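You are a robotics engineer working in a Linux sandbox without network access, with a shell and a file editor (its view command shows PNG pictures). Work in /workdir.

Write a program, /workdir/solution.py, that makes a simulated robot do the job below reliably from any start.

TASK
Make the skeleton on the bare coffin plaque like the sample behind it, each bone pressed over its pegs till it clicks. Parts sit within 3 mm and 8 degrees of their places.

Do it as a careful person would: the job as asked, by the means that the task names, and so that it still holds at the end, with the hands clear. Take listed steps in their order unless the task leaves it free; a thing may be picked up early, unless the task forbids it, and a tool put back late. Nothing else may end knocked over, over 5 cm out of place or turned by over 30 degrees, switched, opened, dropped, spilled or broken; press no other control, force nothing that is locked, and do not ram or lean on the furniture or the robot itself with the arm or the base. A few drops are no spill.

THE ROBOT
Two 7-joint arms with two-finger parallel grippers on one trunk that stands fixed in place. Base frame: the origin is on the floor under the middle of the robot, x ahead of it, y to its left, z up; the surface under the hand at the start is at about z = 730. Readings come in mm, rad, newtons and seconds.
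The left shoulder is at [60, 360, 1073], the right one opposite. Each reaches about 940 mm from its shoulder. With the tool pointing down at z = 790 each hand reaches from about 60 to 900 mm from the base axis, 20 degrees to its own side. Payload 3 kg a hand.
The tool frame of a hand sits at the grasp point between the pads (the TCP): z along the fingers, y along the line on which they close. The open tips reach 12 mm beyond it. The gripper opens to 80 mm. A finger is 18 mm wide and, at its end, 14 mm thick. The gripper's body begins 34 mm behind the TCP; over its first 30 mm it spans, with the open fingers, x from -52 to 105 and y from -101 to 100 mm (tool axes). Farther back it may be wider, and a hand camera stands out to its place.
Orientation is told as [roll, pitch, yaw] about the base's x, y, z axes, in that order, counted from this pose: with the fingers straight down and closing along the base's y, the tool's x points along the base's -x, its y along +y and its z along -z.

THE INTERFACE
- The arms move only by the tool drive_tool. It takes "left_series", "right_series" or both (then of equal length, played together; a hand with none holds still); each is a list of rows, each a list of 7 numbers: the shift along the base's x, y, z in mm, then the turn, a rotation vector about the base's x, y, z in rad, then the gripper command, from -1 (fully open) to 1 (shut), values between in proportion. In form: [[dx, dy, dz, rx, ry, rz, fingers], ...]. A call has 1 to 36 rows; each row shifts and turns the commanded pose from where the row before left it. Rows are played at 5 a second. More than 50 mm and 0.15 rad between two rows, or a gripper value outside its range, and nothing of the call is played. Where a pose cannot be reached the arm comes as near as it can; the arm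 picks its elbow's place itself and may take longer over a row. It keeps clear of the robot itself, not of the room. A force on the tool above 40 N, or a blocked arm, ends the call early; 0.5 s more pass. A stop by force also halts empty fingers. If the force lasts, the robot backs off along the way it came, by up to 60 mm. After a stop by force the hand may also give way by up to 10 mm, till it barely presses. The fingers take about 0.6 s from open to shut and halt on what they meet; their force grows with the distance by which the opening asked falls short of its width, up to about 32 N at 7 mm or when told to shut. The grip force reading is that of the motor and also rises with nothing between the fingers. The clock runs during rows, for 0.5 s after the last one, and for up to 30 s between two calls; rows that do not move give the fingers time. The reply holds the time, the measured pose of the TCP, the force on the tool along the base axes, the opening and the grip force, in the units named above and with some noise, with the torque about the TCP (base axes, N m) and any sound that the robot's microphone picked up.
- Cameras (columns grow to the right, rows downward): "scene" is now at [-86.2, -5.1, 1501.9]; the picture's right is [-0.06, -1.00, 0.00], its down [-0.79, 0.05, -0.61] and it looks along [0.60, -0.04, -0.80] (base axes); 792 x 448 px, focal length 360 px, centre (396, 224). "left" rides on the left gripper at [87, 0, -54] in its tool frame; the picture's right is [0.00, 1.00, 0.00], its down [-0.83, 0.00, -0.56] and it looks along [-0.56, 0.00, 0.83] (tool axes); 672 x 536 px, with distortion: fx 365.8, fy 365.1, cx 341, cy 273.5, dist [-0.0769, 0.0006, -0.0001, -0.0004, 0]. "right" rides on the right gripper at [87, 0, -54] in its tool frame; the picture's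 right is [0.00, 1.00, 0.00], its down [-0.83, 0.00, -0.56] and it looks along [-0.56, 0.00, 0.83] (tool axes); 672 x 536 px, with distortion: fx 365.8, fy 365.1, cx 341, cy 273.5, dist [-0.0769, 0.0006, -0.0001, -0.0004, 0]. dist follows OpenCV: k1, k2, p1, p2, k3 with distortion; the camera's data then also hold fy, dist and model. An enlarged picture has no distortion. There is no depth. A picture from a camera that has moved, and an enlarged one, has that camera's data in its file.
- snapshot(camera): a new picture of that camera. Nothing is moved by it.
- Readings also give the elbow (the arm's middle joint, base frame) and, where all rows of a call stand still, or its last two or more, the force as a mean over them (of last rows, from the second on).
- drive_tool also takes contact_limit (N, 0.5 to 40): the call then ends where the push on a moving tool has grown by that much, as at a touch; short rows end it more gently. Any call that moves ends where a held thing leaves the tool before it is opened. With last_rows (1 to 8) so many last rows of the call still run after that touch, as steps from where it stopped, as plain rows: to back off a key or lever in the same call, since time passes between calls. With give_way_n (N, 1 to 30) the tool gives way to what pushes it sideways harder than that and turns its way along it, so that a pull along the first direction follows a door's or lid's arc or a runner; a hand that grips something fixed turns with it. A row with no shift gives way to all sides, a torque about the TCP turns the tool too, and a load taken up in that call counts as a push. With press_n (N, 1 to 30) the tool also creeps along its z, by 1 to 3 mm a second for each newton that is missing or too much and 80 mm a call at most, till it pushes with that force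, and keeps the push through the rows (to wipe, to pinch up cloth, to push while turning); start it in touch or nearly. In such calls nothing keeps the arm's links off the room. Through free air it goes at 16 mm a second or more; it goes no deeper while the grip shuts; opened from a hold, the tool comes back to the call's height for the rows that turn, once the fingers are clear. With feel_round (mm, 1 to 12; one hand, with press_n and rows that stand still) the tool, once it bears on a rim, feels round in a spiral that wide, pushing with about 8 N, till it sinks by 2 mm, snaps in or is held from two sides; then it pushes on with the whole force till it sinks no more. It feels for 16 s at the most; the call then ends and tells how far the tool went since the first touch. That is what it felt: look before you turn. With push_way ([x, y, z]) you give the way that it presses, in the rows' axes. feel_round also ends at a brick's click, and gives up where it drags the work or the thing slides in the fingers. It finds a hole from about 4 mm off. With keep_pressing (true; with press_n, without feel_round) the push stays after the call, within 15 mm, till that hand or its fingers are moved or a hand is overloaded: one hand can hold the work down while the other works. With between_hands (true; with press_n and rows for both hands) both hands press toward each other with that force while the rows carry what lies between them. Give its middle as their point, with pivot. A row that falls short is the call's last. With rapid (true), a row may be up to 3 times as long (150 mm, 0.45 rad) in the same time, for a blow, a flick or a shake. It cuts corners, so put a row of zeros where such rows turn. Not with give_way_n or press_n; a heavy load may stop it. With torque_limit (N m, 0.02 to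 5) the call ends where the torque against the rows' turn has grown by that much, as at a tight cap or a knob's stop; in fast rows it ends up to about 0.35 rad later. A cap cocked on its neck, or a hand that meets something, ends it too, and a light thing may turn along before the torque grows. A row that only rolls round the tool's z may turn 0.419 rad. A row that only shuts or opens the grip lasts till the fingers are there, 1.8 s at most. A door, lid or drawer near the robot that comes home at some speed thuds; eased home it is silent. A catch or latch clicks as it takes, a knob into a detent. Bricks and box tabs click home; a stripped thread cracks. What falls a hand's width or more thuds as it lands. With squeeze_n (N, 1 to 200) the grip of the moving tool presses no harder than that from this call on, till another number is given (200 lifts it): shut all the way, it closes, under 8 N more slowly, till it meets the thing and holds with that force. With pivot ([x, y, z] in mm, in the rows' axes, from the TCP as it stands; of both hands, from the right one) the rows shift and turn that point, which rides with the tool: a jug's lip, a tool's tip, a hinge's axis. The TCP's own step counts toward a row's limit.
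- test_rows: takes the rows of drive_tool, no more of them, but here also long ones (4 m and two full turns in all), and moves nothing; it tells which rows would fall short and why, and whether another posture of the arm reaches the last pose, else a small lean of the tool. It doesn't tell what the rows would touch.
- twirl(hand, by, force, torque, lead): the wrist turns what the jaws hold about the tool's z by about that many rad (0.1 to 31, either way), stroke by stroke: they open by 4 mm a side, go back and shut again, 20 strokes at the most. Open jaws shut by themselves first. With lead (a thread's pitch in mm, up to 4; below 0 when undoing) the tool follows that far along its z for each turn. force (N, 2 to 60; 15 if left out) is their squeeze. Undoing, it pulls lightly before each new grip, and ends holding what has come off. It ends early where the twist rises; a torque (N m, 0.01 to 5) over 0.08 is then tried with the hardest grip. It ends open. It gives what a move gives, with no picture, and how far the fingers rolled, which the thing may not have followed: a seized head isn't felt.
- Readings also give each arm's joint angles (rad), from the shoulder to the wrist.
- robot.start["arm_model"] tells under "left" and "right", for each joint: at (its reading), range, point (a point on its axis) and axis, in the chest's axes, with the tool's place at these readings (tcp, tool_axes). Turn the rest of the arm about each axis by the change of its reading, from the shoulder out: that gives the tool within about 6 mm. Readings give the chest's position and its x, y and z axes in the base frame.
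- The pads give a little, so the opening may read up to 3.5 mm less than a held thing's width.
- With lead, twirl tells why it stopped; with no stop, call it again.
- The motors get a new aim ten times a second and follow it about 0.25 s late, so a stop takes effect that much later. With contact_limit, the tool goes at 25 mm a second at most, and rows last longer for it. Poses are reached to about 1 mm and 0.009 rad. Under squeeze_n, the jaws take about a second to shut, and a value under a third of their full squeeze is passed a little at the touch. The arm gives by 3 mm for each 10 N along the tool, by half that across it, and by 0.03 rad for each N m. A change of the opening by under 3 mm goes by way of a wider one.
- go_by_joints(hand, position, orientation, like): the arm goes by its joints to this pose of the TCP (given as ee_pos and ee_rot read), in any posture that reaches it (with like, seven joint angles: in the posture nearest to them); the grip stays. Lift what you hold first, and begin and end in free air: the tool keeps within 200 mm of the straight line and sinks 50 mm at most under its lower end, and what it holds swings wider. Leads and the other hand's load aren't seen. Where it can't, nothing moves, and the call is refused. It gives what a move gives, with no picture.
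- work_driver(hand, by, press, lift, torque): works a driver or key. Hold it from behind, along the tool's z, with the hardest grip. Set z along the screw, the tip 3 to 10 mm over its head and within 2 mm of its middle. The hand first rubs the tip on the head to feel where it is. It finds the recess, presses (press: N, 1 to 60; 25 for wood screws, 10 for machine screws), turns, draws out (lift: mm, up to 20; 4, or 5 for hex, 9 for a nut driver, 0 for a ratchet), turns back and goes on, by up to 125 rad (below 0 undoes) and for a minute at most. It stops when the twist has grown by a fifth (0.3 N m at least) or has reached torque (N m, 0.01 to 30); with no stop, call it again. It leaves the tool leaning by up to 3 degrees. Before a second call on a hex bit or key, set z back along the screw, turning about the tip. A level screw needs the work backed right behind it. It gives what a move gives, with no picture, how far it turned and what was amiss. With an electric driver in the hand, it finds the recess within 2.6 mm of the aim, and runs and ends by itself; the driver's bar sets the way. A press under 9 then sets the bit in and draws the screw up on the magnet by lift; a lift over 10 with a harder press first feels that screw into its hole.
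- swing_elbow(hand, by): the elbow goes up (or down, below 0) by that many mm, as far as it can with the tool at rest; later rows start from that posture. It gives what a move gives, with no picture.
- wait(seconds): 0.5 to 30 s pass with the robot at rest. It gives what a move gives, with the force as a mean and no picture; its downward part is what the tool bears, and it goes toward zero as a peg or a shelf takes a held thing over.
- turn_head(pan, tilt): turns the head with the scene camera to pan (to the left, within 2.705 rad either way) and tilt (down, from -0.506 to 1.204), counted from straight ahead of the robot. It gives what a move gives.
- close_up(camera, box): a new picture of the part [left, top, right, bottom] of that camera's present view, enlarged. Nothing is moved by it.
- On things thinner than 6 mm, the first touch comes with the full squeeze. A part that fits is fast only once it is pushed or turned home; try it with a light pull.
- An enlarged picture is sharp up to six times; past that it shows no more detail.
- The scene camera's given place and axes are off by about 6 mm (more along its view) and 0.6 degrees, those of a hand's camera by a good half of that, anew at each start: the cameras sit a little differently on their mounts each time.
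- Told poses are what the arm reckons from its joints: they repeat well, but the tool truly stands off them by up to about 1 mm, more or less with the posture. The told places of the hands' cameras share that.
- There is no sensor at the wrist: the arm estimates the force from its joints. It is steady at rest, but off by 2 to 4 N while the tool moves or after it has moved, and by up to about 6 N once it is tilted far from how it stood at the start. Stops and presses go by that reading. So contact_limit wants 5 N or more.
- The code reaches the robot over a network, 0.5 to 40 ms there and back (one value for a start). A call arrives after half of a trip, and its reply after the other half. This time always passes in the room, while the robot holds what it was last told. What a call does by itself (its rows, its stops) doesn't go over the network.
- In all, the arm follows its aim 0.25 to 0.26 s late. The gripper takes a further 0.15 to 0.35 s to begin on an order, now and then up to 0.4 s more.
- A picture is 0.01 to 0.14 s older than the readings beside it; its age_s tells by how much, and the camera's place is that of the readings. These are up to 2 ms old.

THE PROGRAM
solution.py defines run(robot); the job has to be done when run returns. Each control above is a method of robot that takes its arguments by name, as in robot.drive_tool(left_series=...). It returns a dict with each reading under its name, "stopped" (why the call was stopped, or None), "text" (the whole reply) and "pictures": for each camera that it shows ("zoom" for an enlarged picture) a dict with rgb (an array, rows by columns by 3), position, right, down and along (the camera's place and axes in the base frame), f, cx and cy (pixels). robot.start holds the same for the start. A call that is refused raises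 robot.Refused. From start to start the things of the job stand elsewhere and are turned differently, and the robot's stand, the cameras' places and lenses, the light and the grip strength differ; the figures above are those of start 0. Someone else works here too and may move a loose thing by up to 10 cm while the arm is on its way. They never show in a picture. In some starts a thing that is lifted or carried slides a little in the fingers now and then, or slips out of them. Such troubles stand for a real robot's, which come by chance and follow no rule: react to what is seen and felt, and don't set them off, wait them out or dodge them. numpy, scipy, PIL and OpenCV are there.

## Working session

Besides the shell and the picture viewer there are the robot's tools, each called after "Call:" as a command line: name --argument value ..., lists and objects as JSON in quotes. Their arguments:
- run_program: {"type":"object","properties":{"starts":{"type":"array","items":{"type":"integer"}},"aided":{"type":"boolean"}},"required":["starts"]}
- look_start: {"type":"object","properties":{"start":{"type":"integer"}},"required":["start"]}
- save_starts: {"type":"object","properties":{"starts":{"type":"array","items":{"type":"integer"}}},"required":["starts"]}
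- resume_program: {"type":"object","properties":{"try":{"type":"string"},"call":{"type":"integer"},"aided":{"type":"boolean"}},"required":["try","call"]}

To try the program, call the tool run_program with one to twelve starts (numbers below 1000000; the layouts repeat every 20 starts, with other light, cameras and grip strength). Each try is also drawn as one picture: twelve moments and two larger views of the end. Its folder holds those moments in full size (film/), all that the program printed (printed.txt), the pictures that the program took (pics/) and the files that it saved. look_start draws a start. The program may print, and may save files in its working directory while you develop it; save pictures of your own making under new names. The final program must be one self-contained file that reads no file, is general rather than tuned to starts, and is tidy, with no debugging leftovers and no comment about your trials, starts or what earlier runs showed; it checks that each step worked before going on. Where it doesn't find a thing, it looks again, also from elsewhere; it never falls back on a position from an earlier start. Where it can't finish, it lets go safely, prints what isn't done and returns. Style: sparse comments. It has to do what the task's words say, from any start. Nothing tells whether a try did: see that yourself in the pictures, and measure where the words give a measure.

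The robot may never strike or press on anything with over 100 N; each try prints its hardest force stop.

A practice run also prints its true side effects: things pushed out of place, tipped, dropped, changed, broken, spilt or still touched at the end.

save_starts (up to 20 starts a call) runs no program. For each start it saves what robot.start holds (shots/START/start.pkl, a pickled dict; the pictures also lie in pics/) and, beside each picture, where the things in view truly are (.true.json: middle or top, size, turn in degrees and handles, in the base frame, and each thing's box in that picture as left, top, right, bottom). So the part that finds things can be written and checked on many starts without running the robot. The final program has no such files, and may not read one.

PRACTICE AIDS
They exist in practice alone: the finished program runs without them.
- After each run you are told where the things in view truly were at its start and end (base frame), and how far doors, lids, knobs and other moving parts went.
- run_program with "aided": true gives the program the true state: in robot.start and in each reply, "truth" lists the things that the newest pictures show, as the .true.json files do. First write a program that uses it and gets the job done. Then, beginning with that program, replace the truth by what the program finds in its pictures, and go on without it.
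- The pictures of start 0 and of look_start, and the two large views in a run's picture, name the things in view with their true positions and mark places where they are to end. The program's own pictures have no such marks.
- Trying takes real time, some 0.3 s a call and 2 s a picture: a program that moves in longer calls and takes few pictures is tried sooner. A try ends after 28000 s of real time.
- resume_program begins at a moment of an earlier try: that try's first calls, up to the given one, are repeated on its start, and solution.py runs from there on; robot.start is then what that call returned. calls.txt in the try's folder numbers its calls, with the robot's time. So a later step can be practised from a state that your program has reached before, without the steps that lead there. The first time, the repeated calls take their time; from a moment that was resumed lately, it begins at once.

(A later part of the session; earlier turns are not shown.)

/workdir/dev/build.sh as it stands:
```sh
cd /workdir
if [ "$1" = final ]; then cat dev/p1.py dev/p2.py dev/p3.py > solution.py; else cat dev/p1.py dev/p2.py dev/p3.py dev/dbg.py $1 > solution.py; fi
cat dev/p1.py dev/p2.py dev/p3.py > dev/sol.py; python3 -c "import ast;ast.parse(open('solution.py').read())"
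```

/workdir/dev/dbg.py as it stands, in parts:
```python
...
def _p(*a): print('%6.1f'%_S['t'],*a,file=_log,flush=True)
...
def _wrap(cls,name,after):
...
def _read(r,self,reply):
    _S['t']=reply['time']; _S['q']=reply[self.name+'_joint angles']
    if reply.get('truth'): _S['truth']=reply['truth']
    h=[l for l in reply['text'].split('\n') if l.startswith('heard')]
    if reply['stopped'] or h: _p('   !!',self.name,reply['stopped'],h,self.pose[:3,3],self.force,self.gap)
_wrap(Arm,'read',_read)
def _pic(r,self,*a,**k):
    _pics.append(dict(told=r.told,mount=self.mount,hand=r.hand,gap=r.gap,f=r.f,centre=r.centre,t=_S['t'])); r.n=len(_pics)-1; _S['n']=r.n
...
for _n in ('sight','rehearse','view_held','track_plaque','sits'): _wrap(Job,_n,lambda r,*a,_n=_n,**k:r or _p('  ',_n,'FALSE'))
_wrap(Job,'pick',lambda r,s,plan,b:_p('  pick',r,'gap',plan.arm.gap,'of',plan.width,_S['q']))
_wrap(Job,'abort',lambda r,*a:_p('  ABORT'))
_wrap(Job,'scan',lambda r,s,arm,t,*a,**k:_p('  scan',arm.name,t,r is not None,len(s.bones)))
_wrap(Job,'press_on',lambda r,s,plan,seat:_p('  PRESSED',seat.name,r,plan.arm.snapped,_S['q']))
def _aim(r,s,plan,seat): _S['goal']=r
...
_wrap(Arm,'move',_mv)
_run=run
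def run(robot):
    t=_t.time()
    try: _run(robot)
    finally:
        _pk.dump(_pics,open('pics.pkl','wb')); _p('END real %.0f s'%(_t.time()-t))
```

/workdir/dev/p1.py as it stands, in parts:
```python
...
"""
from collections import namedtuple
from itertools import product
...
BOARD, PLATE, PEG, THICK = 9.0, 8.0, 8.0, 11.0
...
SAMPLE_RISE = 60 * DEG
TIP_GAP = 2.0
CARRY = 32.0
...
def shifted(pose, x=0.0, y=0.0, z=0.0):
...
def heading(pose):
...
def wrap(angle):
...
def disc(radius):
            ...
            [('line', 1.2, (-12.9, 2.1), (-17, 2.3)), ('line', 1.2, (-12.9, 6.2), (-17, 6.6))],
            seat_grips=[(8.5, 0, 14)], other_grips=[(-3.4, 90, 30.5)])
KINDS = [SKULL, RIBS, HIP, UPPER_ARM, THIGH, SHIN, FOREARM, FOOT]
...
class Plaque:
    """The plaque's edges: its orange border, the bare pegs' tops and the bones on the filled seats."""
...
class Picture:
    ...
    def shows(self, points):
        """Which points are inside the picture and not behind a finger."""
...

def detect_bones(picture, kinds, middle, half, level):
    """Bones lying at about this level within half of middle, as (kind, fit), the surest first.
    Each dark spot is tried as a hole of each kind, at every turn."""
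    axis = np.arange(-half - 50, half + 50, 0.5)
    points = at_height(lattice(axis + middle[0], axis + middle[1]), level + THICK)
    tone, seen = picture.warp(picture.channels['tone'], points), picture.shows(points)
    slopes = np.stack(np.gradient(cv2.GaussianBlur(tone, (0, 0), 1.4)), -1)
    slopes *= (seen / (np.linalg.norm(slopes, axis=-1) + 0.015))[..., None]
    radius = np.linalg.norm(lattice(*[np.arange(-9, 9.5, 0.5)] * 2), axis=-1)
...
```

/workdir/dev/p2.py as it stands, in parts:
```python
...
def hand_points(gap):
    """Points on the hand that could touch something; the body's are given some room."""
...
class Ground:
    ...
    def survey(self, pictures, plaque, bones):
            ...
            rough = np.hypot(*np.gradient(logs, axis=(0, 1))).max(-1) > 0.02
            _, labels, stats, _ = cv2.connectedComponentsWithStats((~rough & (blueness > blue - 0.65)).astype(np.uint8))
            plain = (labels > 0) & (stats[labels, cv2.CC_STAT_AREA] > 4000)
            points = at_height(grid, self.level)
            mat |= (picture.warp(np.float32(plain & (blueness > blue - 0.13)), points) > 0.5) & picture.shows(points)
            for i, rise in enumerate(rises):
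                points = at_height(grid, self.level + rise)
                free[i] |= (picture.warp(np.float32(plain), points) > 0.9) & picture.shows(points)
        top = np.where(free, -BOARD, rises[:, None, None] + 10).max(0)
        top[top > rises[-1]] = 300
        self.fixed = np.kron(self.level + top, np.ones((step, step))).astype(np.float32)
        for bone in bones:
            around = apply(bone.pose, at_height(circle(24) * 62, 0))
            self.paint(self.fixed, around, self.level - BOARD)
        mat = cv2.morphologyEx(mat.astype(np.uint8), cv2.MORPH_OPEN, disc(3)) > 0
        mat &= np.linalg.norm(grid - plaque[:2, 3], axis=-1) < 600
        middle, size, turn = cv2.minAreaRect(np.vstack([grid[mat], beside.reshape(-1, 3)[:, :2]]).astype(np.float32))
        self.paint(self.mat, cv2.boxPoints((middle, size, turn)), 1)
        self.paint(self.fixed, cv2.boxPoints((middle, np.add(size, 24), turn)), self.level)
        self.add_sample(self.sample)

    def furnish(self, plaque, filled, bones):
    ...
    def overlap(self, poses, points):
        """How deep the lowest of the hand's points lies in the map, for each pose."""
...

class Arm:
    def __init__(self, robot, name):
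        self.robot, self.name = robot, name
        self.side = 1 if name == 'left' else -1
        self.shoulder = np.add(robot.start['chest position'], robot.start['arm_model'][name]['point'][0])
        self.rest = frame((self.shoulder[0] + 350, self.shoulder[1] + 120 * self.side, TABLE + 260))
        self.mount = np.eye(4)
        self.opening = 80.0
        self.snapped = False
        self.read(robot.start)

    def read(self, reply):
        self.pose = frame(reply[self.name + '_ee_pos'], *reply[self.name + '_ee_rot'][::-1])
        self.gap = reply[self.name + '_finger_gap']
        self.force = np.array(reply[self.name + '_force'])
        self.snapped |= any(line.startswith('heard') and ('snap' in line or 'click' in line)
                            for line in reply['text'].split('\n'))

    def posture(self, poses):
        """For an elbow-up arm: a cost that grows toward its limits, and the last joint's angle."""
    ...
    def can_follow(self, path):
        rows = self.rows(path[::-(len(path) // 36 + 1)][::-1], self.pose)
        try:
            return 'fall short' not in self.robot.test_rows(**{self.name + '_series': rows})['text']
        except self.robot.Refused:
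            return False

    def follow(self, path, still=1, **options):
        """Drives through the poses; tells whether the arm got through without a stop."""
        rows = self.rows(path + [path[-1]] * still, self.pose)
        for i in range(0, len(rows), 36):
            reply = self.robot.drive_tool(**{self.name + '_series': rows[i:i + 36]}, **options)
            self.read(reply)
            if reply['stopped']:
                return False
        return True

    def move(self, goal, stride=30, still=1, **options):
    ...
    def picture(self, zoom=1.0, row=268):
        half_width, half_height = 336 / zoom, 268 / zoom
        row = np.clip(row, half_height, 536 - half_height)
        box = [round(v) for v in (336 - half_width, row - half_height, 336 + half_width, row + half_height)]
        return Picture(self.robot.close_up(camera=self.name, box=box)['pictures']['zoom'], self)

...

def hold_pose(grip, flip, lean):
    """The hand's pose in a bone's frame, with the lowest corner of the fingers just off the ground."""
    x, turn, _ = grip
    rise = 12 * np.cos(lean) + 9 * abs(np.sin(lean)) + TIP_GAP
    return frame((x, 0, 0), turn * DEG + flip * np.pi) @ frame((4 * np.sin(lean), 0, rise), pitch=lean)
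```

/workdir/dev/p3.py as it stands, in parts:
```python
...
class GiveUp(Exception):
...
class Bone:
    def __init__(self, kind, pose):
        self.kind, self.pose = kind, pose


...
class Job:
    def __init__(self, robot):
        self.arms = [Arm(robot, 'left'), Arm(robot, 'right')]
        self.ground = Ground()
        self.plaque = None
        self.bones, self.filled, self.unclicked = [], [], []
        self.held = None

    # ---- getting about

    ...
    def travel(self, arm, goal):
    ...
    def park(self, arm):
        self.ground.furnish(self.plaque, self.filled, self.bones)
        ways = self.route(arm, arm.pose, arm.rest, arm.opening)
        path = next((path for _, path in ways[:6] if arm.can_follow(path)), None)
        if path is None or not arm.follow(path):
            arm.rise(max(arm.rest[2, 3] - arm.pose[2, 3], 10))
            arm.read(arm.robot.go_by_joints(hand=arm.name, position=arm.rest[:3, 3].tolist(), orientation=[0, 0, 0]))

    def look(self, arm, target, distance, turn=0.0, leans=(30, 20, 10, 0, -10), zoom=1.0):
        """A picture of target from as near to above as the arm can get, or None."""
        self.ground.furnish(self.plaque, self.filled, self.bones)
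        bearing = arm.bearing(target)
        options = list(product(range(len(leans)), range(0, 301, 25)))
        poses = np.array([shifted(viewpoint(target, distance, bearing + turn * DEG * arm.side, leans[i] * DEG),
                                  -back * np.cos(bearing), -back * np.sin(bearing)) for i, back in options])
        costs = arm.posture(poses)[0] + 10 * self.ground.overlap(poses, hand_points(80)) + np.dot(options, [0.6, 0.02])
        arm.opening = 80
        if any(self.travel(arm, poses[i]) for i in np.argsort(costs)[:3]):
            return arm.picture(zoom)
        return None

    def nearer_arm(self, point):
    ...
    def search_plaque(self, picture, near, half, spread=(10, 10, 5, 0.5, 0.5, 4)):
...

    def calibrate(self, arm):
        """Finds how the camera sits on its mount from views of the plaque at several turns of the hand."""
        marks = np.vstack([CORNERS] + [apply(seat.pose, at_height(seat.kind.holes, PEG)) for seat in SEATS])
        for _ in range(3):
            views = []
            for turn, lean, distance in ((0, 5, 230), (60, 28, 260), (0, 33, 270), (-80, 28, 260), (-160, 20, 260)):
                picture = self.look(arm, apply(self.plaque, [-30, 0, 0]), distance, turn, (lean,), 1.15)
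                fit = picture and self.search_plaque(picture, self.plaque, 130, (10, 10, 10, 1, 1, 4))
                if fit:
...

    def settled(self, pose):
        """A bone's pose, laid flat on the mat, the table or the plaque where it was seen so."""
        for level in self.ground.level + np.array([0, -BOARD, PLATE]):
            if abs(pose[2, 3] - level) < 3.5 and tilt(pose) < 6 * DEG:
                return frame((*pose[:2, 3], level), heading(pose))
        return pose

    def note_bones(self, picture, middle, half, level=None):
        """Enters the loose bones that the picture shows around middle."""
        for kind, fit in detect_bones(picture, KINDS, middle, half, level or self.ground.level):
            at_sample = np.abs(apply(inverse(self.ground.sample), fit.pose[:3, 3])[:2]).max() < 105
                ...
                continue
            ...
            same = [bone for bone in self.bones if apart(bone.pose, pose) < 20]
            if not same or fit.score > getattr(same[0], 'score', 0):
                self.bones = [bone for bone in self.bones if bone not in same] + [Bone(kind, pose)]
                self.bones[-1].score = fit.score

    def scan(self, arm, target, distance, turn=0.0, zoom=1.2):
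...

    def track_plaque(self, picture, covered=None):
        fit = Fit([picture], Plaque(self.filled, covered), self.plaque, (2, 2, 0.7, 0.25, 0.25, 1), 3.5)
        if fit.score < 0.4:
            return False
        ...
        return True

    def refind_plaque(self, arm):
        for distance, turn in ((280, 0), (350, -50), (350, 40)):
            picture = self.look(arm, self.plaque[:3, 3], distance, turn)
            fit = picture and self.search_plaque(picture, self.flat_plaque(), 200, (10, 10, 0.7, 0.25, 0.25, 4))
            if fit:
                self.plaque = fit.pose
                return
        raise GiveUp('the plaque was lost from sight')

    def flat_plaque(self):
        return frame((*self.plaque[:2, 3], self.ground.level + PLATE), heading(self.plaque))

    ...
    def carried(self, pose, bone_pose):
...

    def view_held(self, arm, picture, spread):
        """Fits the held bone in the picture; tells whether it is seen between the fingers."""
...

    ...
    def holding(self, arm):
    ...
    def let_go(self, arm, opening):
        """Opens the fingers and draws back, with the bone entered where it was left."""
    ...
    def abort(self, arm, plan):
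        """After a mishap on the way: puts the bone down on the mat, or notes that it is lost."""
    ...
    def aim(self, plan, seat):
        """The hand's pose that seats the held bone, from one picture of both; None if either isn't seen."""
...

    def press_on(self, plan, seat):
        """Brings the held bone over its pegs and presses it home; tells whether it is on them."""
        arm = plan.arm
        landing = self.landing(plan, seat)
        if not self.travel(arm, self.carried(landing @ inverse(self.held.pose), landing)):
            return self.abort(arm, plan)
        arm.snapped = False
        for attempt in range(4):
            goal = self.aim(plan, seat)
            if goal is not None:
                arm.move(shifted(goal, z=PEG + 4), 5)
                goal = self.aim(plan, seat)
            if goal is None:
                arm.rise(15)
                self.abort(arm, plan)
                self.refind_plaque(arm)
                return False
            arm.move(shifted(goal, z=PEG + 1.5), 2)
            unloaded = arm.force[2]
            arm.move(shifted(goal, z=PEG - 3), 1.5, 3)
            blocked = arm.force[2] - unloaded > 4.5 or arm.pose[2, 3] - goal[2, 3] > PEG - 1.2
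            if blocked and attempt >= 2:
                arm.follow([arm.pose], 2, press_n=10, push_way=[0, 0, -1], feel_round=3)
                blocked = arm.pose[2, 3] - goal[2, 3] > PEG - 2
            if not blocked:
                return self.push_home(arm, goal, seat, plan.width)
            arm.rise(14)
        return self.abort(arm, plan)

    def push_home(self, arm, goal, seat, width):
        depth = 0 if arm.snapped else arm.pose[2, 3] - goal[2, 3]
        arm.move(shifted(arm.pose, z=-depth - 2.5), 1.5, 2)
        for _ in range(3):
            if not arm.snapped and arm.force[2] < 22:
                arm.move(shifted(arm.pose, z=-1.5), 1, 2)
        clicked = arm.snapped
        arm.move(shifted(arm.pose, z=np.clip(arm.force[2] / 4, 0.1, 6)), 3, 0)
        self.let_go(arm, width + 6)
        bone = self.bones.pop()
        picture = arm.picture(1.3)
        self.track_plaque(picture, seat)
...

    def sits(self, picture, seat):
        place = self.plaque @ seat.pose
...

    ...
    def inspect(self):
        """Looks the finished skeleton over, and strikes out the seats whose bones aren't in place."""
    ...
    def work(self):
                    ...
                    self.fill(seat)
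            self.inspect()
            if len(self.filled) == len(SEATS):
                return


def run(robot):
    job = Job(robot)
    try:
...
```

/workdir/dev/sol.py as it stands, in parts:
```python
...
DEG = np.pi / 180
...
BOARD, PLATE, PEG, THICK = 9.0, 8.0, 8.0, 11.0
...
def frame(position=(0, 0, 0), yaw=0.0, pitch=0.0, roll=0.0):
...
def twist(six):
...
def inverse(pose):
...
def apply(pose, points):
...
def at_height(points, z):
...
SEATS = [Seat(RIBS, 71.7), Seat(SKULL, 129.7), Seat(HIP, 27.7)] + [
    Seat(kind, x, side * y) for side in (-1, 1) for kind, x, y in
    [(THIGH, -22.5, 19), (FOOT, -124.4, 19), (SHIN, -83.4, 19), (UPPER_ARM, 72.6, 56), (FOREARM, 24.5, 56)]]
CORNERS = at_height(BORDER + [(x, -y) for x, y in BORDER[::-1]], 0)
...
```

```bash
cd /workdir; cut -c1-150 runs/009_start0/log.txt
```

```text
 251.2 [([533.0, 163.0, 744.0], 0), ([442.0, -84.0, 754.0], 0)]
 256.3 start [443.2 -83.9 773.2] [ 2.3 -0.3  0.3] gap 0.0
 257.6 dz -0.6 [443.2 -83.9 773.2] [2.  0.1 0.5] gap 0.0
 258.9 dz -0.6 [443.3 -83.4 772. ] [1.7 0.8 1.4] gap 0.0
 260.3 dz -0.6 [443.2 -83.4 772. ] [1.4 1.1 0.8] gap 0.0
 261.6 dz -0.6 [443.4 -83.7 771.5] [1.  0.7 2.1] gap 0.0
 262.9    !! right None ['heard: snap'] [443.1 -83.8 770.6] [1.5 0.5 1.3] 0.0
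 262.9 dz -0.6 [443.1 -83.8 770.6] [1.5 0.5 1.3] gap 0.0
 264.2 dz -0.6 [443.2 -83.7 770.5] [ 1.2 -0.1  4.1] gap 0.0
 265.5 dz -0.6 [443.2 -83.7 770.5] [ 1.4 -0.2  4.1] gap 0.0
 266.8 dz -0.6 [443.2 -83.7 770.5] [ 0.3 -1.1  6.3] gap 0.0
 268.1 dz -0.6 [443.3 -83.7 770.5] [ 0.2 -0.9  6.1] gap 0.0
 269.4 dz -0.6 [443.3 -83.7 770.5] [-0.6 -1.6  8.9] gap 0.0
 270.8 dz -0.6 [443.3 -83.6 770.5] [-0.2 -1.4  9.1] gap 0.0
 272.1 dz -0.6 [443.4 -83.6 770.4] [-0.6 -1.9 11.3] gap 0.0
 273.4 dz -0.6 [443.4 -83.5 770.4] [-1.5 -2.8 14. ] gap 0.0
 274.7 dz -0.6 [443.5 -83.5 770.4] [-1.2 -2.8 13.8] gap 0.0
 276.0 dz -0.6 [443.6 -83.4 770.4] [-2.3 -4.  17.2] gap 0.0
 277.3 dz -0.6 [443.9 -83.6 770.6] [-1.8 -4.  16.7] gap 0.0
 278.6 dz 1.2 [443.9 -83.6 770.6] [-1.2 -0.1 12.6] gap 0.0
 279.9 dz 1.2 [444.  -83.6 770.6] [-1.1  0.7  9.8] gap 0.0
 281.2 dz 1.2 [443.9 -83.6 770.7] [1.7 0.9 6.2] gap 0.0
 282.6 dz 1.2 [443.9 -83.7 770.7] [2.4 1.1 3.8] gap 0.0
 283.9 dz 1.2 [444.  -83.6 770.7] [ 0.3 -1.1  1.7] gap 0.0
 285.2 dz 1.2 [443.5 -83.6 771.5] [ 1.4  0.1 -0.3] gap 0.0
 286.5 dz 1.2 [443.3 -83.6 772.6] [ 1.2 -1.6 -0.7] gap 0.0
 287.8 dz 1.2 [443.4 -83.6 773.5] [-0.1 -1.7  0.8] gap 0.0
 289.1 [([533.0, 163.0, 744.0], 0), ([443.0, -84.0, 753.0], 0)]
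 295.5 gripped [443.5 -83.9 762.8] [ 0.3  1.9 -0.3] gap 12.2
 296.8 dz 0.6 [443.4 -83.9 763.1] [0.1 0.  0. ] gap 12.2
 298.1 dz 0.6 [443.5 -83.9 763.3] [0.3 0.3 0.7] gap 12.1
 299.4 dz 0.6 [443.4 -83.9 763.8] [0.  0.5 0.3] gap 12.1
 301.5 dz 0.6 [443.1 -83.7 764.9] [ 1.6  0.4 -2.2] gap 12.1
 302.8 dz 0.6 [443.1 -83.7 764.9] [ 1.4  0.8 -2.3] gap 12.1
 304.1 dz 0.6 [442.7 -83.7 766.1] [ 0.8 -0.9 -2.4] gap 12.1
 305.4 dz 0.6 [443.5 -83.9 766.7] [ 1.7 -0.3 -4.5] gap 12.1
 306.7 dz 0.6 [443.2 -84.  767.7] [ 1.4  0.  -3.4] gap 12.1
 308.1 dz 0.6 [443.2 -84.  767.7] [ 1.2  0.1 -3.6] gap 12.1
 309.4 dz 0.6 [442.8 -84.1 768.4] [ 1.1 -0.3 -3.7] gap 12.1
 310.7 dz 0.6 [442.9 -84.1 768.5] [ 1.5 -0.5 -4.3] gap 12.1
 312.0 dz 0.6 [442.7 -84.2 769.4] [ 2.7 -0.6 -4.7] gap 12.1
 313.3 dz 0.6 [443.6 -84.3 770.3] [ 2.8 -1.2 -4.3] gap 12.1
 314.6 dz 0.6 [443.4 -84.2 771.2] [ 1.7  0.2 -3.5] gap 12.1
 315.9 dz 0.6 [443.4 -84.2 771.2] [ 1.1 -0.6 -3.3] gap 12.1
 317.2 dz 0.6 [443.1 -84.3 772.1] [ 1.9 -1.1 -2.9] gap 12.1
 318.5 dz -0.6 [443.1 -84.3 772.1] [ 1.5 -1.  -2.7] gap 12.1
 319.9 dz -0.6 [443.  -84.5 771. ] [ 0.7 -1.2 -2. ] gap 12.1
 321.2 dz -0.6 [443.  -84.5 771. ] [ 1.  -1.4 -2.7] gap 12.1
 322.5 dz -0.6 [442.9 -83.3 769.8] [ 1.4 -2.7 -1.6] gap 12.1
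 323.8 dz -0.6 [443.1 -83.7 769.3] [ 2.   0.1 -3.6] gap 12.1
 325.1 dz -0.6 [443.2 -83.6 768.2] [ 2.1 -1.1 -3.4] gap 12.1
 326.4 dz -0.6 [443.1 -83.7 768.3] [ 1.5 -1.6 -3.6] gap 12.1
 327.7 dz -0.6 [443.7 -83.6 767.6] [ 1.2 -0.4 -2.7] gap 12.1
 329.0 dz -0.6 [443.6 -83.6 766.7] [ 1.  -1.3 -4. ] gap 12.1
 330.4 dz -0.6 [443.6 -83.6 766.7] [ 0.9 -0.9 -3.6] gap 12.1
 331.7 dz -0.6 [443.5 -83.7 766.3] [ 2.2 -1.  -2.8] gap 12.1
 333.0 dz -0.6 [443.3 -83.6 765.6] [ 1.3 -0.4 -2.8] gap 12.1
 334.3 dz -0.6 [443.3 -83.6 765.1] [ 2.  -0.1 -2. ] gap 12.1
 335.6 dz -0.6 [443.5 -83.8 764.8] [ 1.2  0.3 -1.6] gap 12.1
 336.9 dz -0.6 [443.5 -83.7 764. ] [ 0.6  0.3 -1.2] gap 12.1
 338.2 dz -0.6 [443.6 -83.8 763.7] [ 0.2  1.  -1. ] gap 12.1
 339.5 dz -0.6 [443.7 -83.8 762.7] [0.3 0.6 0.9] gap 12.1
 340.8 dz -0.6 [443.7 -83.8 762.7] [0.4 0.4 0.3] gap 12.1
 342.1 dz -0.6 [443.7 -83.8 762.7] [0.  0.  3.6] gap 12.1
 343.5 dz -0.6 [443.7 -83.8 762.7] [ 0.1 -0.3  3.8] gap 12.1
 344.8 dz -0.6 [443.8 -83.8 762.7] [-0.6 -1.1  6.4] gap 12.1
 346.1 dz -0.6 [443.8 -83.8 762.7] [-0.3 -1.3  6.1] gap 12.1
 347.4 dz 0.6 [443.8 -83.7 762.7] [ 0.1 -0.9  6.4] gap 12.1
 348.7 dz 0.6 [443.9 -83.7 762.7] [ 0.1 -0.6  6.2] gap 12.1
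 350.0 dz 0.6 [443.9 -83.7 762.7] [0.3 0.4 4.1] gap 12.1
 352.1 dz 0.6 [443.9 -83.7 762.7] [-0.3  0.2  3.8] gap 12.1
 353.4 dz 0.6 [443.9 -83.7 762.7] [-0.1  0.4  3.6] gap 12.1
 354.7 dz 0.6 [443.5 -83.7 762.7] [ 0.3 -0.2 -0.1] gap 12.1
 356.0 dz 0.6 [443.6 -83.7 763.2] [-1.6 -0.3 -2. ] gap 12.1
 357.3 dz 0.6 [443.5 -83.6 763.3] [-1.3 -0.1 -1.9] gap 12.1
 360.4 [([533.0, 163.0, 744.0], 0), ([443.0, -84.0, 753.0], 0)]
 368.4    !! right stopped in row 8 (right hand): the force on the tool changed by as much as was asked; the commanded pose now lies on the row's line
 368.4 touch [ 443.1 -150.2  751.4] [0.8 0.2 0. ] gap 0.0
```

```bash
cd /workdir/dev; cat > t3.py <<'E'
import pickle,numpy as np,sys
from sol import *
np.set_printoptions(precision=2,suppress=True,linewidth=200)
P=pickle.load(open('../runs/008_start0/pics.pkl','rb'))
marks = np.vstack([CORNERS] + [apply(seat.pose, at_height(seat.kind.holes, PEG)) for seat in SEATS])
for ids in (range(2,7),range(10,15)):
  views=[(P[i]['told'],marks,apply(inverse(P[i]['told']@P[i]['mount'])@P[i]['fits'][0][3],marks)) for i in ids]
  for z in (745,746,747,747.4,748.5):
    def misses(x):
        parts=[]
        for told,seen,local in views:
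            model=apply(inverse(told@twist(x[:6]))@frame((x[6],x[7],z),x[8]),seen)
            parts.append((model*local[:,2:]/model[:,2:]-local).ravel()/np.sqrt(len(seen)))
        return np.concatenate(parts)
    x=least_squares(lambda x:np.r_[misses(x)/.25,x[:3]/5,x[3:6]/.006],np.r_[np.zeros(6),525,-65,0]).x
    print(z,x[:3],x[3:6]/DEG,x[6:8],x[8]/DEG,np.linalg.norm(misses(x))/np.sqrt(5))
E
python3 t3.py; cd ..; python3 -c "
import json,glob
for s in range(20):
    t=json.load(open(glob.glob('shots/%d/pics/*scene*.true.json'%s)[0]))
    t=t if isinstance(t,list) else t['things']
    print(s,[x['centre'] for x in t if x['name'] in('coffin plaque','skull','rib cage')])
"
```

```text
745 [ 2.16 -0.76  6.24] [ 0.15 -0.27 -0.19] [525.29 -63.85] 0.2442656889778563 0.48547066961210167
746 [ 2.06 -0.33  5.28] [ 0.2  -0.24 -0.14] [525.29 -63.89] 0.19250637995985287 0.4778275250449639
747 [1.95 0.1  4.33] [ 0.25 -0.22 -0.08] [525.29 -63.92] 0.14068221255491278 0.5159437403623868
747.4 [1.91 0.27 3.95] [ 0.27 -0.21 -0.06] [525.29 -63.94] 0.11993191898200081 0.542243597793974
748.5 [1.8  0.75 2.9 ] [ 0.32 -0.19  0.  ] [525.29 -63.98] 0.06282453048789358 0.6387134379661823
745 [ 4.41 -0.21  8.7 ] [-0.35 -0.14  0.09] [524.33 -64.31] -0.20430486400704911 0.5130644440594014
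746 [4.47 0.16 7.74] [-0.31 -0.15  0.02] [524.33 -64.27] -0.13987271415937663 0.5090383716710403
747 [4.53 0.54 6.78] [-0.27 -0.16 -0.04] [524.33 -64.23] -0.07556382705526819 0.5488304562688117
747.4 [4.56 0.69 6.4 ] [-0.25 -0.17 -0.07] [524.34 -64.21] -0.04987648876312309 0.5753229664566868
748.5 [4.62 1.1  5.34] [-0.21 -0.18 -0.14] [524.34 -64.17] 0.020656628068099463 0.6716041283541461
0 [[525.0, -65.0, 747.0], [347.0, -212.0, 744.0], [625.0, 246.0, 744.0]]
1 [[575.0, -15.0, 747.0], [717.0, -280.0, 744.0], [678.0, 345.0, 744.0]]
2 [[625.0, -65.0, 747.0], [483.0, -376.0, 744.0], [510.0, 252.0, 744.0]]
3 [[625.0, -15.0, 747.0], [822.0, -285.0, 744.0], [741.0, 262.0, 744.0]]
4 [[525.0, 35.0, 747.0], [372.0, -293.0, 744.0], [421.0, 352.0, 744.0]]
5 [[625.0, -65.0, 747.0], [566.0, -426.0, 744.0], [753.0, 291.0, 744.0]]
6 [[525.0, -15.0, 747.0], [644.0, -342.0, 744.0], [358.0, 285.0, 744.0]]
7 [[725.0, 135.0, 747.0], [904.0, -152.0, 744.0], [813.0, 423.0, 744.0]]
8 [[625.0, 85.0, 747.0], [561.0, -264.0, 744.0], [754.0, 357.0, 744.0]]
9 [[675.0, 85.0, 747.0], [741.0, -147.0, 744.0], [882.0, 312.0, 744.0]]
10 [[686.0, -67.0, 747.0], [637.0, -429.0, 744.0], [811.0, 131.0, 744.0]]
11 [[525.0, 35.0, 747.0], [471.0, -288.0, 744.0], [365.0, 268.0, 744.0]]
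12 [[525.0, -15.0, 747.0], [466.0, -352.0, 744.0], [672.0, 151.0, 744.0]]
13 [[525.0, 35.0, 747.0], [709.0, -227.0, 744.0], [692.0, 329.0, 744.0]]
14 [[575.0, -65.0, 747.0], [483.0, -383.0, 744.0], [720.0, 280.0, 744.0]]
15 [[715.0, 26.0, 747.0], [855.0, -232.0, 744.0], [891.0, 262.0, 744.0]]
16 [[625.0, 35.0, 747.0], [760.0, -277.0, 744.0], [761.0, 345.0, 744.0]]
17 [[632.0, -17.0, 747.0], [742.0, -380.0, 744.0], [790.0, 152.0, 744.0]]
18 [[575.0, 35.0, 747.0], [555.0, -390.0, 735.0], [771.0, 226.0, 744.0]]
19 [[675.0, 85.0, 747.0], [863.0, -154.0, 744.0], [803.0, 438.0, 744.0]]
```

```bash
cd /workdir/dev; python3 - <<'E'
import re
def sub(f,a,b):
    s=open(f).read(); assert s.count(a)==1,(f,a,s.count(a)); open(f,'w').write(s.replace(a,b))
sub('p1.py','TIP_GAP = 2.0','TIP_GAP = 3.2')
sub('p1.py','from collections import namedtuple','import re\nfrom collections import namedtuple')
sub('p1.py','seat_grips=[(8.5, 0, 14)]','seat_grips=[(10.5, 0, 14)]')
sub('p2.py','''        top = np.where(free, -BOARD, rises[:, None, None] + 10).max(0)
        top[top > rises[-1]] = 300
        self.fixed = np.kron(self.level + top, np.ones((step, step))).astype(np.float32)
''','''        top = np.where(free.any(0), rises[free.argmax(0)], 300).astype(np.float32)
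        top = cv2.dilate(np.where(top > 0, top, -BOARD), disc(1))
        self.fixed = np.kron(self.level + top, np.ones((step, step))).astype(np.float32)
''')
sub('p2.py','''np.add(size, 24), turn)), self.level)
''','''np.add(size, 60), turn)), self.level)
        self.fixed[:self.mat.any(1).argmax() + 10] = self.level
''')
sub('p2.py','''class Arm:
    def __init__(self, robot, name):
        self.robot, self.name = robot, name
''','''class Link:
    """Passes calls on to the robot, and counts the bones that were heard to click home and stay so."""

    def __init__(self, robot):
        self.robot, self.clicks = robot, 0

    def call(self, control, **arguments):
        reply = getattr(self.robot, control)(**arguments)
        for line in reply['text'].split('\\n'):
            if line.startswith('heard'):
                self.clicks += len(re.findall(r'\\b(?:snap|click)', line)) - len(re.findall(r'\\bpop', line))
        return reply


class Arm:
    def __init__(self, link, name):
        robot, self.link, self.name = link.robot, link, name
''')
sub('p2.py','''        self.snapped = False
''','')
sub('p2.py','''        self.snapped |= any(line.startswith('heard') and ('snap' in line or 'click' in line)
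                            for line in reply['text'].split('\\n'))
''','')
sub('p2.py',"self.robot.test_rows(**{self.name + '_series': rows})","self.link.call('test_rows', **{self.name + '_series': rows})")
sub('p2.py',"except self.robot.Refused","except self.link.robot.Refused")
sub('p2.py',"self.robot.drive_tool(**{","self.link.call('drive_tool', **{")
sub('p2.py',"self.robot.close_up(camera","self.link.call('close_up', camera")
sub('p2.py','''def hold_pose(grip, flip, lean):
    """The hand's pose in a bone's frame, with the lowest corner of the fingers just off the ground."""
    x, turn, _ = grip
    rise = 12 * np.cos(lean) + 9 * abs(np.sin(lean)) + TIP_GAP
    return frame((x, 0, 0), turn * DEG + flip * np.pi) @ frame((4 * np.sin(lean), 0, rise), pitch=lean)
''','''def tips_at(point, yaw, lean):
    """The hand's pose whose fingers have their lowest edge at point."""
    return frame(point, yaw, lean) @ frame((-9 * np.sign(lean), 0, 12))


def hold_pose(grip, flip, lean):
    """The hand's pose in a bone's frame, with the lowest edge of the fingers just off the ground."""
    x, turn, _ = grip
    rise = 12 * np.cos(lean) + 9 * abs(np.sin(lean)) + TIP_GAP
    return frame((x, 0, 0), turn * DEG + flip * np.pi) @ frame((5.5 * np.sin(lean), 0, rise), pitch=lean)
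''')
sub('p3.py','''    def __init__(self, kind, pose):
        self.kind, self.pose = kind, pose
''','''    def __init__(self, kind, pose, score=0.0):
        self.kind, self.pose, self.score = kind, pose, score
''')
sub('p3.py','''        self.arms = [Arm(robot, 'left'), Arm(robot, 'right')]
''','''        self.link = Link(robot)
        self.arms = [Arm(self.link, 'left'), Arm(self.link, 'right')]
''')
sub('p3.py','''        self.held = None

    # ---- getting about''','''        self.held, self.grip_gap, self.last_seen = None, 0.0, None

    # ---- getting about''')
sub('p3.py',"arm.read(arm.robot.go_by_joints(hand=arm.name,","arm.read(self.link.call('go_by_joints', hand=arm.name,")
sub('p3.py','''            if not same or fit.score > getattr(same[0], 'score', 0):
                self.bones = [bone for bone in self.bones if bone not in same] + [Bone(kind, pose)]
                self.bones[-1].score = fit.score
''','''            if not same or fit.score > same[0].score:
                self.bones = [bone for bone in self.bones if bone not in same] + [Bone(kind, pose, fit.score)]
''')
s=open('p3.py').read()
a=s.index('    def calibrate(self, arm):'); b=s.index('    def settled(self, pose):')
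s=s[:a]+'''    def touch(self, arm, point, limit):
        """Lowers the shut fingers on point until they bear on something; the height of that, or None."""
        self.ground.furnish(self.plaque, self.filled, self.bones)
        options = list(product(range(0, 360, 30), (0, 12, -12, 24, -24)))
        poses = np.array([tips_at(point, yaw * DEG, lean * DEG) for yaw, lean in options])
        costs = arm.posture(poses)[0] + 10 * self.ground.overlap(shifted(poses, z=3), hand_points(0)) + [
            0.1 * abs(lean) + abs(wrap(yaw * DEG - heading(arm.pose))) for yaw, lean in options]
        arm.opening = 0
        for pose in poses[np.argsort(costs)[:4]]:
            if self.travel(arm, shifted(pose, z=35)):
                met = not (arm.move(shifted(pose, z=9), 4, 0, contact_limit=limit)
                           and arm.move(shifted(pose, z=-9), 1.5, contact_limit=limit))
                height = apply(arm.pose, [[9, 0, -12], [-9, 0, -12]])[:, 2].min()
                arm.rise(35)
                return height if met else None
        return None

    def calibrate(self, arm):
        """Finds how the camera sits on its mount, from views of the plaque at several turns of the hand
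        and from a touch on its face."""
        marks = np.vstack([CORNERS] + [apply(seat.pose, at_height(seat.kind.holes, PEG)) for seat in SEATS])
        for _ in range(3):
            views = []
            for turn, lean, distance in ((-160, 20, 260), (-80, 28, 260), (0, 33, 270), (60, 28, 260), (0, 5, 230)):
                picture = self.look(arm, apply(self.plaque, [-30, 0, 0]), distance, turn, (lean,), 1.15)
                fit = picture and self.search_plaque(picture, self.plaque, 130, (10, 10, 10, 1, 1, 4))
                if fit:
                    seen = marks[picture.shows(apply(fit.pose, marks))]
                    views.append((picture.told, seen, apply(inverse(picture.camera) @ fit.pose, seen)))
                    self.plaque = frame((*fit.pose[:2, 3], self.plaque[2, 3]), heading(fit.pose))
            if len(views) < 4:
                continue
            mount, plaque, miss = fit_mount(views, self.plaque, 3.0)
            if miss < 1.2:
                self.plaque, self.ground.level = plaque, plaque[2, 3] - PLATE
                face = self.touch(arm, apply(plaque, [-22.5, 0, 0]), 6)
                if face is not None and abs(face - plaque[2, 3]) < 5:
                    arm.mount, self.plaque, _ = fit_mount(views, shifted(plaque, z=face - plaque[2, 3]), 0.01)
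                    self.ground.level = face - PLATE
                    return
        raise GiveUp(f'the {arm.name} camera could not be calibrated')

'''+s[b:]
a=s.index('    def press_on(self, plan, seat):'); b=s.index('    def sits(self, picture, seat):')
s=s[:a]+'''    def press_on(self, plan, seat):
        """Brings the held bone over its pegs and presses it home; tells whether it is on them."""
        arm, clicks = plan.arm, self.link.clicks
        for attempt in range(5):
            landing = self.landing(plan, seat)
            over = self.carried(landing @ inverse(self.held.pose), landing)
            if not (self.travel(arm, over) and self.holding(arm)):
                break
            goal = self.aim(plan, seat)
            if goal is not None:
                arm.move(shifted(goal, z=PEG + 4.5), 5)
                goal = self.aim(plan, seat)
            if goal is None:
                arm.rise(max(over[2, 3] - arm.pose[2, 3], 1))
                if not self.holding(arm) or not self.refind_plaque(arm):
                    break
                continue
            arm.move(shifted(goal, z=PEG + 2), 2)
            arm.move(shifted(goal, z=3), 1.5, 3)
            if arm.pose[2, 3] - goal[2, 3] > 5.5 and attempt >= 2:
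                arm.follow([arm.pose], 2, press_n=10, push_way=[0, 0, -1], feel_round=3)
            if arm.pose[2, 3] - goal[2, 3] <= 5.5 or self.link.clicks > clicks:
                return self.push_home(arm, goal, seat, plan.width, clicks)
            arm.rise(18)
        return self.abort(arm, plan)

    def push_home(self, arm, goal, seat, width, clicks):
        if self.link.clicks == clicks:
            arm.move(shifted(arm.pose, z=min(goal[2, 3] - arm.pose[2, 3], 0) - 2), 1.5, 2)
        for _ in range(3):
            if self.link.clicks == clicks and arm.force[2] < 12:
                arm.move(shifted(arm.pose, z=-1.5), 1, 2)
        if arm.force[2] > 12:
            arm.move(shifted(arm.pose, z=(arm.force[2] - 8) / 4), 3, 0)
        self.let_go(arm, width + 6)
        bone = self.bones.pop()
        picture = arm.picture(1.3)
        self.track_plaque(picture, seat)
        if self.link.clicks <= clicks and not self.sits(picture, seat):
            self.bones.append(bone)
            return False
        self.filled.append(seat)
        if self.link.clicks <= clicks:
            self.unclicked.append(seat)
            self.push_in(arm, seat)
        return True

    def push_in(self, arm, seat):
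        """Pushes a bone that is on its pegs the last of the way with the fingertips."""
        for x, limit in ((0, 8), (0.7, 12), (-0.7, 12)):
            clicks = self.link.clicks
            self.touch(arm, apply(self.plaque @ seat.pose, at_height(x * seat.kind.holes[0], THICK)), limit)
            if self.link.clicks > clicks and seat in self.unclicked:
                self.unclicked.remove(seat)
            if seat not in self.unclicked:
                return

'''+s[b:]
a=s.index('    def refind_plaque(self, arm):'); b=s.index('    def flat_plaque(self):')
s=s[:a]+'''    def refind_plaque(self, arm):
        for distance, turn in ((280, 0), (350, -50), (350, 40)):
            picture = self.look(arm, self.plaque[:3, 3], distance, turn)
            fit = picture and self.search_plaque(picture, self.flat_plaque(), 200, (10, 10, 0.7, 0.25, 0.25, 4))
            if fit:
                self.plaque = fit.pose
                return True
        return False

'''+s[b:]
s=s.replace("        arm.opening = 80\n        if any(","        arm.opening = 0 if self.held else 80\n        if any(")
s=s.replace("Plaque(self.filled, covered), self.plaque, (2, 2, 0.7, 0.25, 0.25, 1), 3.5)","Plaque(self.filled, covered), self.flat_plaque(), (2, 2, 0.7, 0.3, 0.3, 1), 3.5)")
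s=s.replace('''            self.inspect()
            if len(self.filled) == len(SEATS):
                return
''','''            self.inspect()
            for seat in sorted(self.filled, key=lambda seat: seat not in self.unclicked):
                if self.link.clicks < len(self.filled):
                    self.push_in(self.nearer_arm(apply(self.plaque, seat.pose[:3, 3])), seat)
            if len(self.filled) == len(SEATS):
                return
''')
open('p3.py','w').write(s)
sub('p1.py','''def detect_bones(''','''def fit_mount(views, plaque, slack):
    """The camera's mounting error and the plaque's pose that suit the views best, and the miss that is left.
    A view is the camera's told pose, points of the plaque, and where it saw them. slack: doubt of the height."""
    def misses(x):
        parts = []
        for told, points, seen in views:
            model = apply(inverse(told @ twist(x[:6])) @ frame(x[6:9], x[9]), points)
            parts.append((model * seen[:, 2:] / model[:, 2:] - seen).ravel() / np.sqrt(len(points)))
        return np.concatenate(parts)

    x = least_squares(lambda x: np.r_[misses(x) / 0.25, x[:3] / 5, x[3:6] / 0.006, (x[8] - plaque[2, 3]) / slack],
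                      np.r_[np.zeros(6), plaque[:3, 3], heading(plaque)]).x
    return twist(x[:6]), frame(x[6:9], x[9]), np.linalg.norm(misses(x)) / np.sqrt(len(views))


def detect_bones(''')
# debug hooks
s=open('dbg.py').read()
s=s.replace("""    h=[l for l in reply['text'].split('\\n') if l.startswith('heard')]
    if reply['stopped'] or h: _p('   !!',self.name,reply['stopped'],h,self.pose[:3,3],self.force,self.gap)
""","""    if reply['stopped'] and 'as was asked' not in reply['stopped']: _p('   !!',self.name,reply['stopped'][:110],self.pose[:3,3],self.force,self.gap)
def _call(reply,self,control,**k):
    _S['calls']=_S.get('calls',0)+1
    if reply.get('truth'):
        _S['truth']=reply['truth']
    h=[l for l in reply['text'].split('\\n') if l.startswith('heard')]
    if h: _p('   !!',control,h,'call',_S['calls'])
_wrap(Link,'call',_call)
""")
s=s.replace("r,plan.arm.snapped,_S['q'])","r,s.link.clicks,len(s.filled))").replace("plan.width,_S['q']))","plan.width))")
s=s.replace("_run=run\n","""_wrap(Job,'touch',lambda r,s,arm,p,l:_p('  touch',arm.name,p,r))
_states={}
def _dump(s):
    _states[_S['calls']]=dict(mounts=[a.mount for a in s.arms],open=[a.opening for a in s.arms],plaque=s.plaque,bones=[(KINDS.index(b.kind),b.pose,b.score) for b in s.bones],
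      filled=[SEATS.index(x) for x in s.filled],unclicked=[SEATS.index(x) for x in s.unclicked],clicks=s.link.clicks)
    _states['ground']=dict(level=s.ground.level,fixed=s.ground.fixed.astype(np.float16),mat=s.ground.mat,sample=s.ground.sample)
_lb=Job.loose_bone
def _loose(s,*a):
    _dump(s); _p('-- call',_S['calls']); return _lb(s,*a)
Job.loose_bone=_loose
_run=run
""").replace("_pk.dump(_pics,open('pics.pkl','wb'));","import zlib; _pk.dump(_pics,open('pics.pkl','wb')); open('states.z','wb').write(zlib.compress(_pk.dumps(_states)));")
open('dbg.py','w').write(s)
E
cat > brief.py <<'E'
"""brief.py RUN... : the notable lines of a log"""
import sys,re,glob,numpy as np
for pat in sys.argv[1:]:
  for d in sorted(glob.glob('/workdir/runs/%s*'%pat)):
    try: L=open(d+'/log.txt').read().split('\n')
    except Exception as e: print(d,e); continue
    print('==',d.split('/')[-1],open(d+'/printed.txt').read().strip()[-300:])
    last=''; out=[]
    for l in L:
        t=l[7:].strip(); keep=False
        if t.startswith('-- call'): last=t[3:]; continue
        if t.startswith('PLAN'):
            m=re.search(r'\] ([\d.]+) \(',t); keep=float(m.group(1))>4 or not t.endswith('seat'); l=l+' '+last
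        elif t.startswith('fit'):
            m=re.search(r'fit (\w+) .*#\d+ ([\d.]+) (\d+) \[(.*)\]',t); v=np.array(m.group(4).split(),float); sc=float(m.group(2))
            if m.group(1)=='view_held': keep=sc<0.6 or np.abs(v[:3]).max()>2.5 or np.abs(v[3:]).max()>4
            elif m.group(1)=='track_plaque': keep=sc<0.45 or np.abs(v[:2]).max()>2.5
            elif m.group(1)=='sight': keep=sc<0.65
        elif t.startswith('PRESSED'): keep=' False ' in t or t.split()[-1]!=t.split()[-2]
        elif t.startswith('pick'):
            w=t.split(); keep=w[1]!='True' or abs(float(w[3])-float(w[5])+.8)>1.5
        elif t.startswith('!!'): keep="['heard: snap']" not in t
        elif t.startswith('at '):
            v=np.array(re.findall(r'-?\d+\.?\d*',t),float); keep=v[8]>12 or 5.5<v[2]<8.6
        elif t.startswith('touch'): keep=float(l[:6])>100
        elif t.startswith('scan'): keep=float(l[:6])>110
        elif t.startswith('bones'): l=l[:7]+'bones %d'%t.count("('"); keep=t.count("('")!=13
        elif t.startswith(('calib','sample','sits')): keep=False
        else: keep=bool(t)
        if keep: out.append(re.sub(r' +',' ',l)[:150])
    if len(out)>40: out=out[:30]+['... %d more'%(len(out)-36)]+out[-6:]
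    print('\n'.join(out))
E
cd ..; sh dev/build.sh
```

```text
(no output)
```

Call:
run_program --starts '[0,7,18]' --aided true

```text
start 0: the program ran to its end; ended at 486 s after 386 calls; force stops 0; side effects: none; picture: runs/010_start0/film.png
truly, at the start (base frame, mm): coffin plaque middle [525.0, -65.0, 747.0], turned -90.0 degrees; skull middle [347.0, -212.0, 744.0], turned -159.0 degrees; rib cage middle [625.0, 246.0, 744.0], turned -131.0 degrees; hip bone middle [555.0, -400.0, 744.0], turned -80.0 degrees; upper arm bone middle [466.0, 83.0, 744.0], turned 122.0 degrees; upper arm bone middle [635.0, -230.0, 744.0], turned -120.0 degrees; forearm bone middle [561.0, 102.0, 744.0], turned -100.0 degrees; forearm bone middle [512.0, -324.0, 744.0], turned 170.0 degrees; thigh bone middle [525.0, 265.0, 744.0], turned -82.0 degrees; thigh bone middle [450.0, -225.0, 744.0], turned -102.0 degrees; shin bone middle [533.0, 163.0, 744.0], turned 0.0 degrees; shin bone middle [531.0, -214.0, 744.0], turned 11.0 degrees; foot bone middle [437.0, 178.0, 744.0], turned -60.0 degrees; foot bone middle [432.0, -314.0, 744.0], turned -105.0 degrees; skeleton kit board middle [620.0, -65.0, 734.0], turned -90.0 degrees; skeleton sample middle [815.0, -65.0, 884.0], turned -90.0 degrees
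truly, at the end (base frame, mm): coffin plaque middle [526.0, -66.0, 747.0], turned -90.0 degrees; skull middle [653.0, -67.0, 753.0], turned -90.0 degrees; rib cage middle [598.0, -66.0, 753.0], turned -91.0 degrees; hip bone middle [554.0, -66.0, 753.0], turned -92.0 degrees; upper arm bone middle [599.0, -10.0, 753.0], turned 89.0 degrees; upper arm bone middle [598.0, -122.0, 753.0], turned -91.0 degrees; forearm bone middle [542.0, -10.0, 753.0], turned -91.0 degrees; forearm bone middle [541.0, -121.0, 753.0], turned -91.0 degrees; thigh bone middle [504.0, -46.0, 753.0], turned -91.0 degrees; thigh bone middle [504.0, -84.0, 753.0], turned -91.0 degrees; shin bone middle [443.0, -46.0, 753.0], turned 89.0 degrees; shin bone middle [443.0, -84.0, 753.0], turned -91.0 degrees; foot bone middle [398.0, -45.0, 753.0], turned -91.0 degrees; foot bone middle [398.0, -83.0, 753.0], turned -91.0 degrees; ball of twine middle [452.0, 385.0, 766.0], turned -103.0 degrees; winding peg middle [615.0, 472.0, 761.0], turned -90.0 degrees
All bones clicked home and were seen in place.

start 7: the program ran to its end; ended at 564 s after 425 calls; force stops 0; side effects: none; picture: runs/010_start7/film.png
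truly, at the start (base frame, mm): coffin plaque middle [725.0, 135.0, 747.0], turned -90.0 degrees; skull middle [904.0, -152.0, 744.0], turned 143.0 degrees; rib cage middle [813.0, 423.0, 744.0], turned 28.0 degrees; hip bone middle [755.0, -200.0, 744.0], turned -80.0 degrees; upper arm bone middle [650.0, 295.0, 744.0], turned -75.0 degrees; upper arm bone middle [811.0, -43.0, 744.0], turned 81.0 degrees; forearm bone middle [761.0, 302.0, 744.0], turned -100.0 degrees; forearm bone middle [715.0, -118.0, 744.0], turned -10.0 degrees; thigh bone middle [725.0, 465.0, 744.0], turned -82.0 degrees; thigh bone middle [650.0, -25.0, 744.0], turned -102.0 degrees; shin bone middle [725.0, 380.0, 744.0], turned -115.0 degrees; shin bone middle [745.0, -30.0, 744.0], turned -84.0 degrees; foot bone middle [637.0, 379.0, 744.0], turned -60.0 degrees; foot bone middle [632.0, -114.0, 744.0], turned -105.0 degrees; ball of twine middle [683.0, 601.0, 766.0], turned -89.0 degrees
truly, at the end (base frame, mm): coffin plaque middle [726.0, 136.0, 747.0], turned -90.0 degrees; skull middle [853.0, 136.0, 753.0], turned -90.0 degrees; rib cage middle [798.0, 136.0, 753.0], turned -90.0 degrees; hip bone middle [754.0, 136.0, 753.0], turned -90.0 degrees; upper arm bone middle [799.0, 192.0, 753.0], turned 90.0 degrees; upper arm bone middle [799.0, 80.0, 753.0], turned 91.0 degrees; forearm bone middle [742.0, 192.0, 753.0], turned -91.0 degrees; forearm bone middle [742.0, 80.0, 753.0], turned -90.0 degrees; thigh bone middle [704.0, 155.0, 753.0], turned -90.0 degrees; thigh bone middle [704.0, 117.0, 753.0], turned 90.0 degrees; shin bone middle [643.0, 155.0, 753.0], turned -91.0 degrees; shin bone middle [643.0, 117.0, 753.0], turned 90.0 degrees; foot bone middle [599.0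, 155.0, 753.0], turned -89.0 degrees; foot bone middle [599.0, 117.0, 753.0], turned -91.0 degrees; ball of twine middle [683.0, 601.0, 766.0], turned -89.0 degrees
All bones clicked home and were seen in place.

start 18: the program ran to its end; ended at 473 s after 385 calls; force stops 0; side effects: none; picture: runs/010_start18/film.png
truly, at the start (base frame, mm): coffin plaque middle [575.0, 35.0, 747.0], turned -90.0 degrees; skull middle [555.0, -390.0, 735.0], turned 154.0 degrees; rib cage middle [771.0, 226.0, 744.0], turned -142.0 degrees; hip bone middle [605.0, -300.0, 744.0], turned -80.0 degrees; upper arm bone middle [500.0, 195.0, 744.0], turned -75.0 degrees; upper arm bone middle [661.0, -119.0, 744.0], turned 129.0 degrees; forearm bone middle [611.0, 202.0, 744.0], turned -100.0 degrees; forearm bone middle [566.0, -218.0, 744.0], turned -70.0 degrees; thigh bone middle [590.0, 357.0, 744.0], turned 147.0 degrees; thigh bone middle [500.0, -125.0, 744.0], turned -102.0 degrees; shin bone middle [580.0, 266.0, 744.0], turned -30.0 degrees; shin bone middle [595.0, -130.0, 744.0], turned -84.0 degrees; foot bone middle [463.0, 287.0, 744.0], turned 97.0 degrees; foot bone middle [482.0, -214.0, 744.0], turned -105.0 degrees; skeleton kit board middle [670.0, 35.0, 734.0], turned -90.0 degrees; winding peg middle [665.0, 528.0, 761.0], turned -90.0 degrees
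truly, at the end (base frame, mm): coffin plaque middle [575.0, 35.0, 747.0], turned -90.0 degrees; skull middle [702.0, 35.0, 753.0], turned -91.0 degrees; rib cage middle [647.0, 35.0, 753.0], turned -90.0 degrees; hip bone middle [603.0, 35.0, 753.0], turned -89.0 degrees; upper arm bone middle [648.0, 91.0, 753.0], turned -90.0 degrees; upper arm bone middle [648.0, -21.0, 753.0], turned 90.0 degrees; forearm bone middle [590.0, 91.0, 753.0], turned -90.0 degrees; forearm bone middle [590.0, -21.0, 753.0], turned -90.0 degrees; thigh bone middle [553.0, 54.0, 753.0], turned -90.0 degrees; thigh bone middle [553.0, 16.0, 753.0], turned -90.0 degrees; shin bone middle [492.0, 54.0, 753.0], turned -90.0 degrees; shin bone middle [492.0, 16.0, 753.0], turned 90.0 degrees; foot bone middle [447.0, 53.0, 753.0], turned -89.0 degrees; foot bone middle [447.0, 15.0, 753.0], turned -90.0 degrees; ball of twine middle [489.0, 505.0, 766.0], turned -71.0 degrees; winding peg middle [665.0, 528.0, 761.0], turned -90.0 degrees
All bones clicked home and were seen in place.
```

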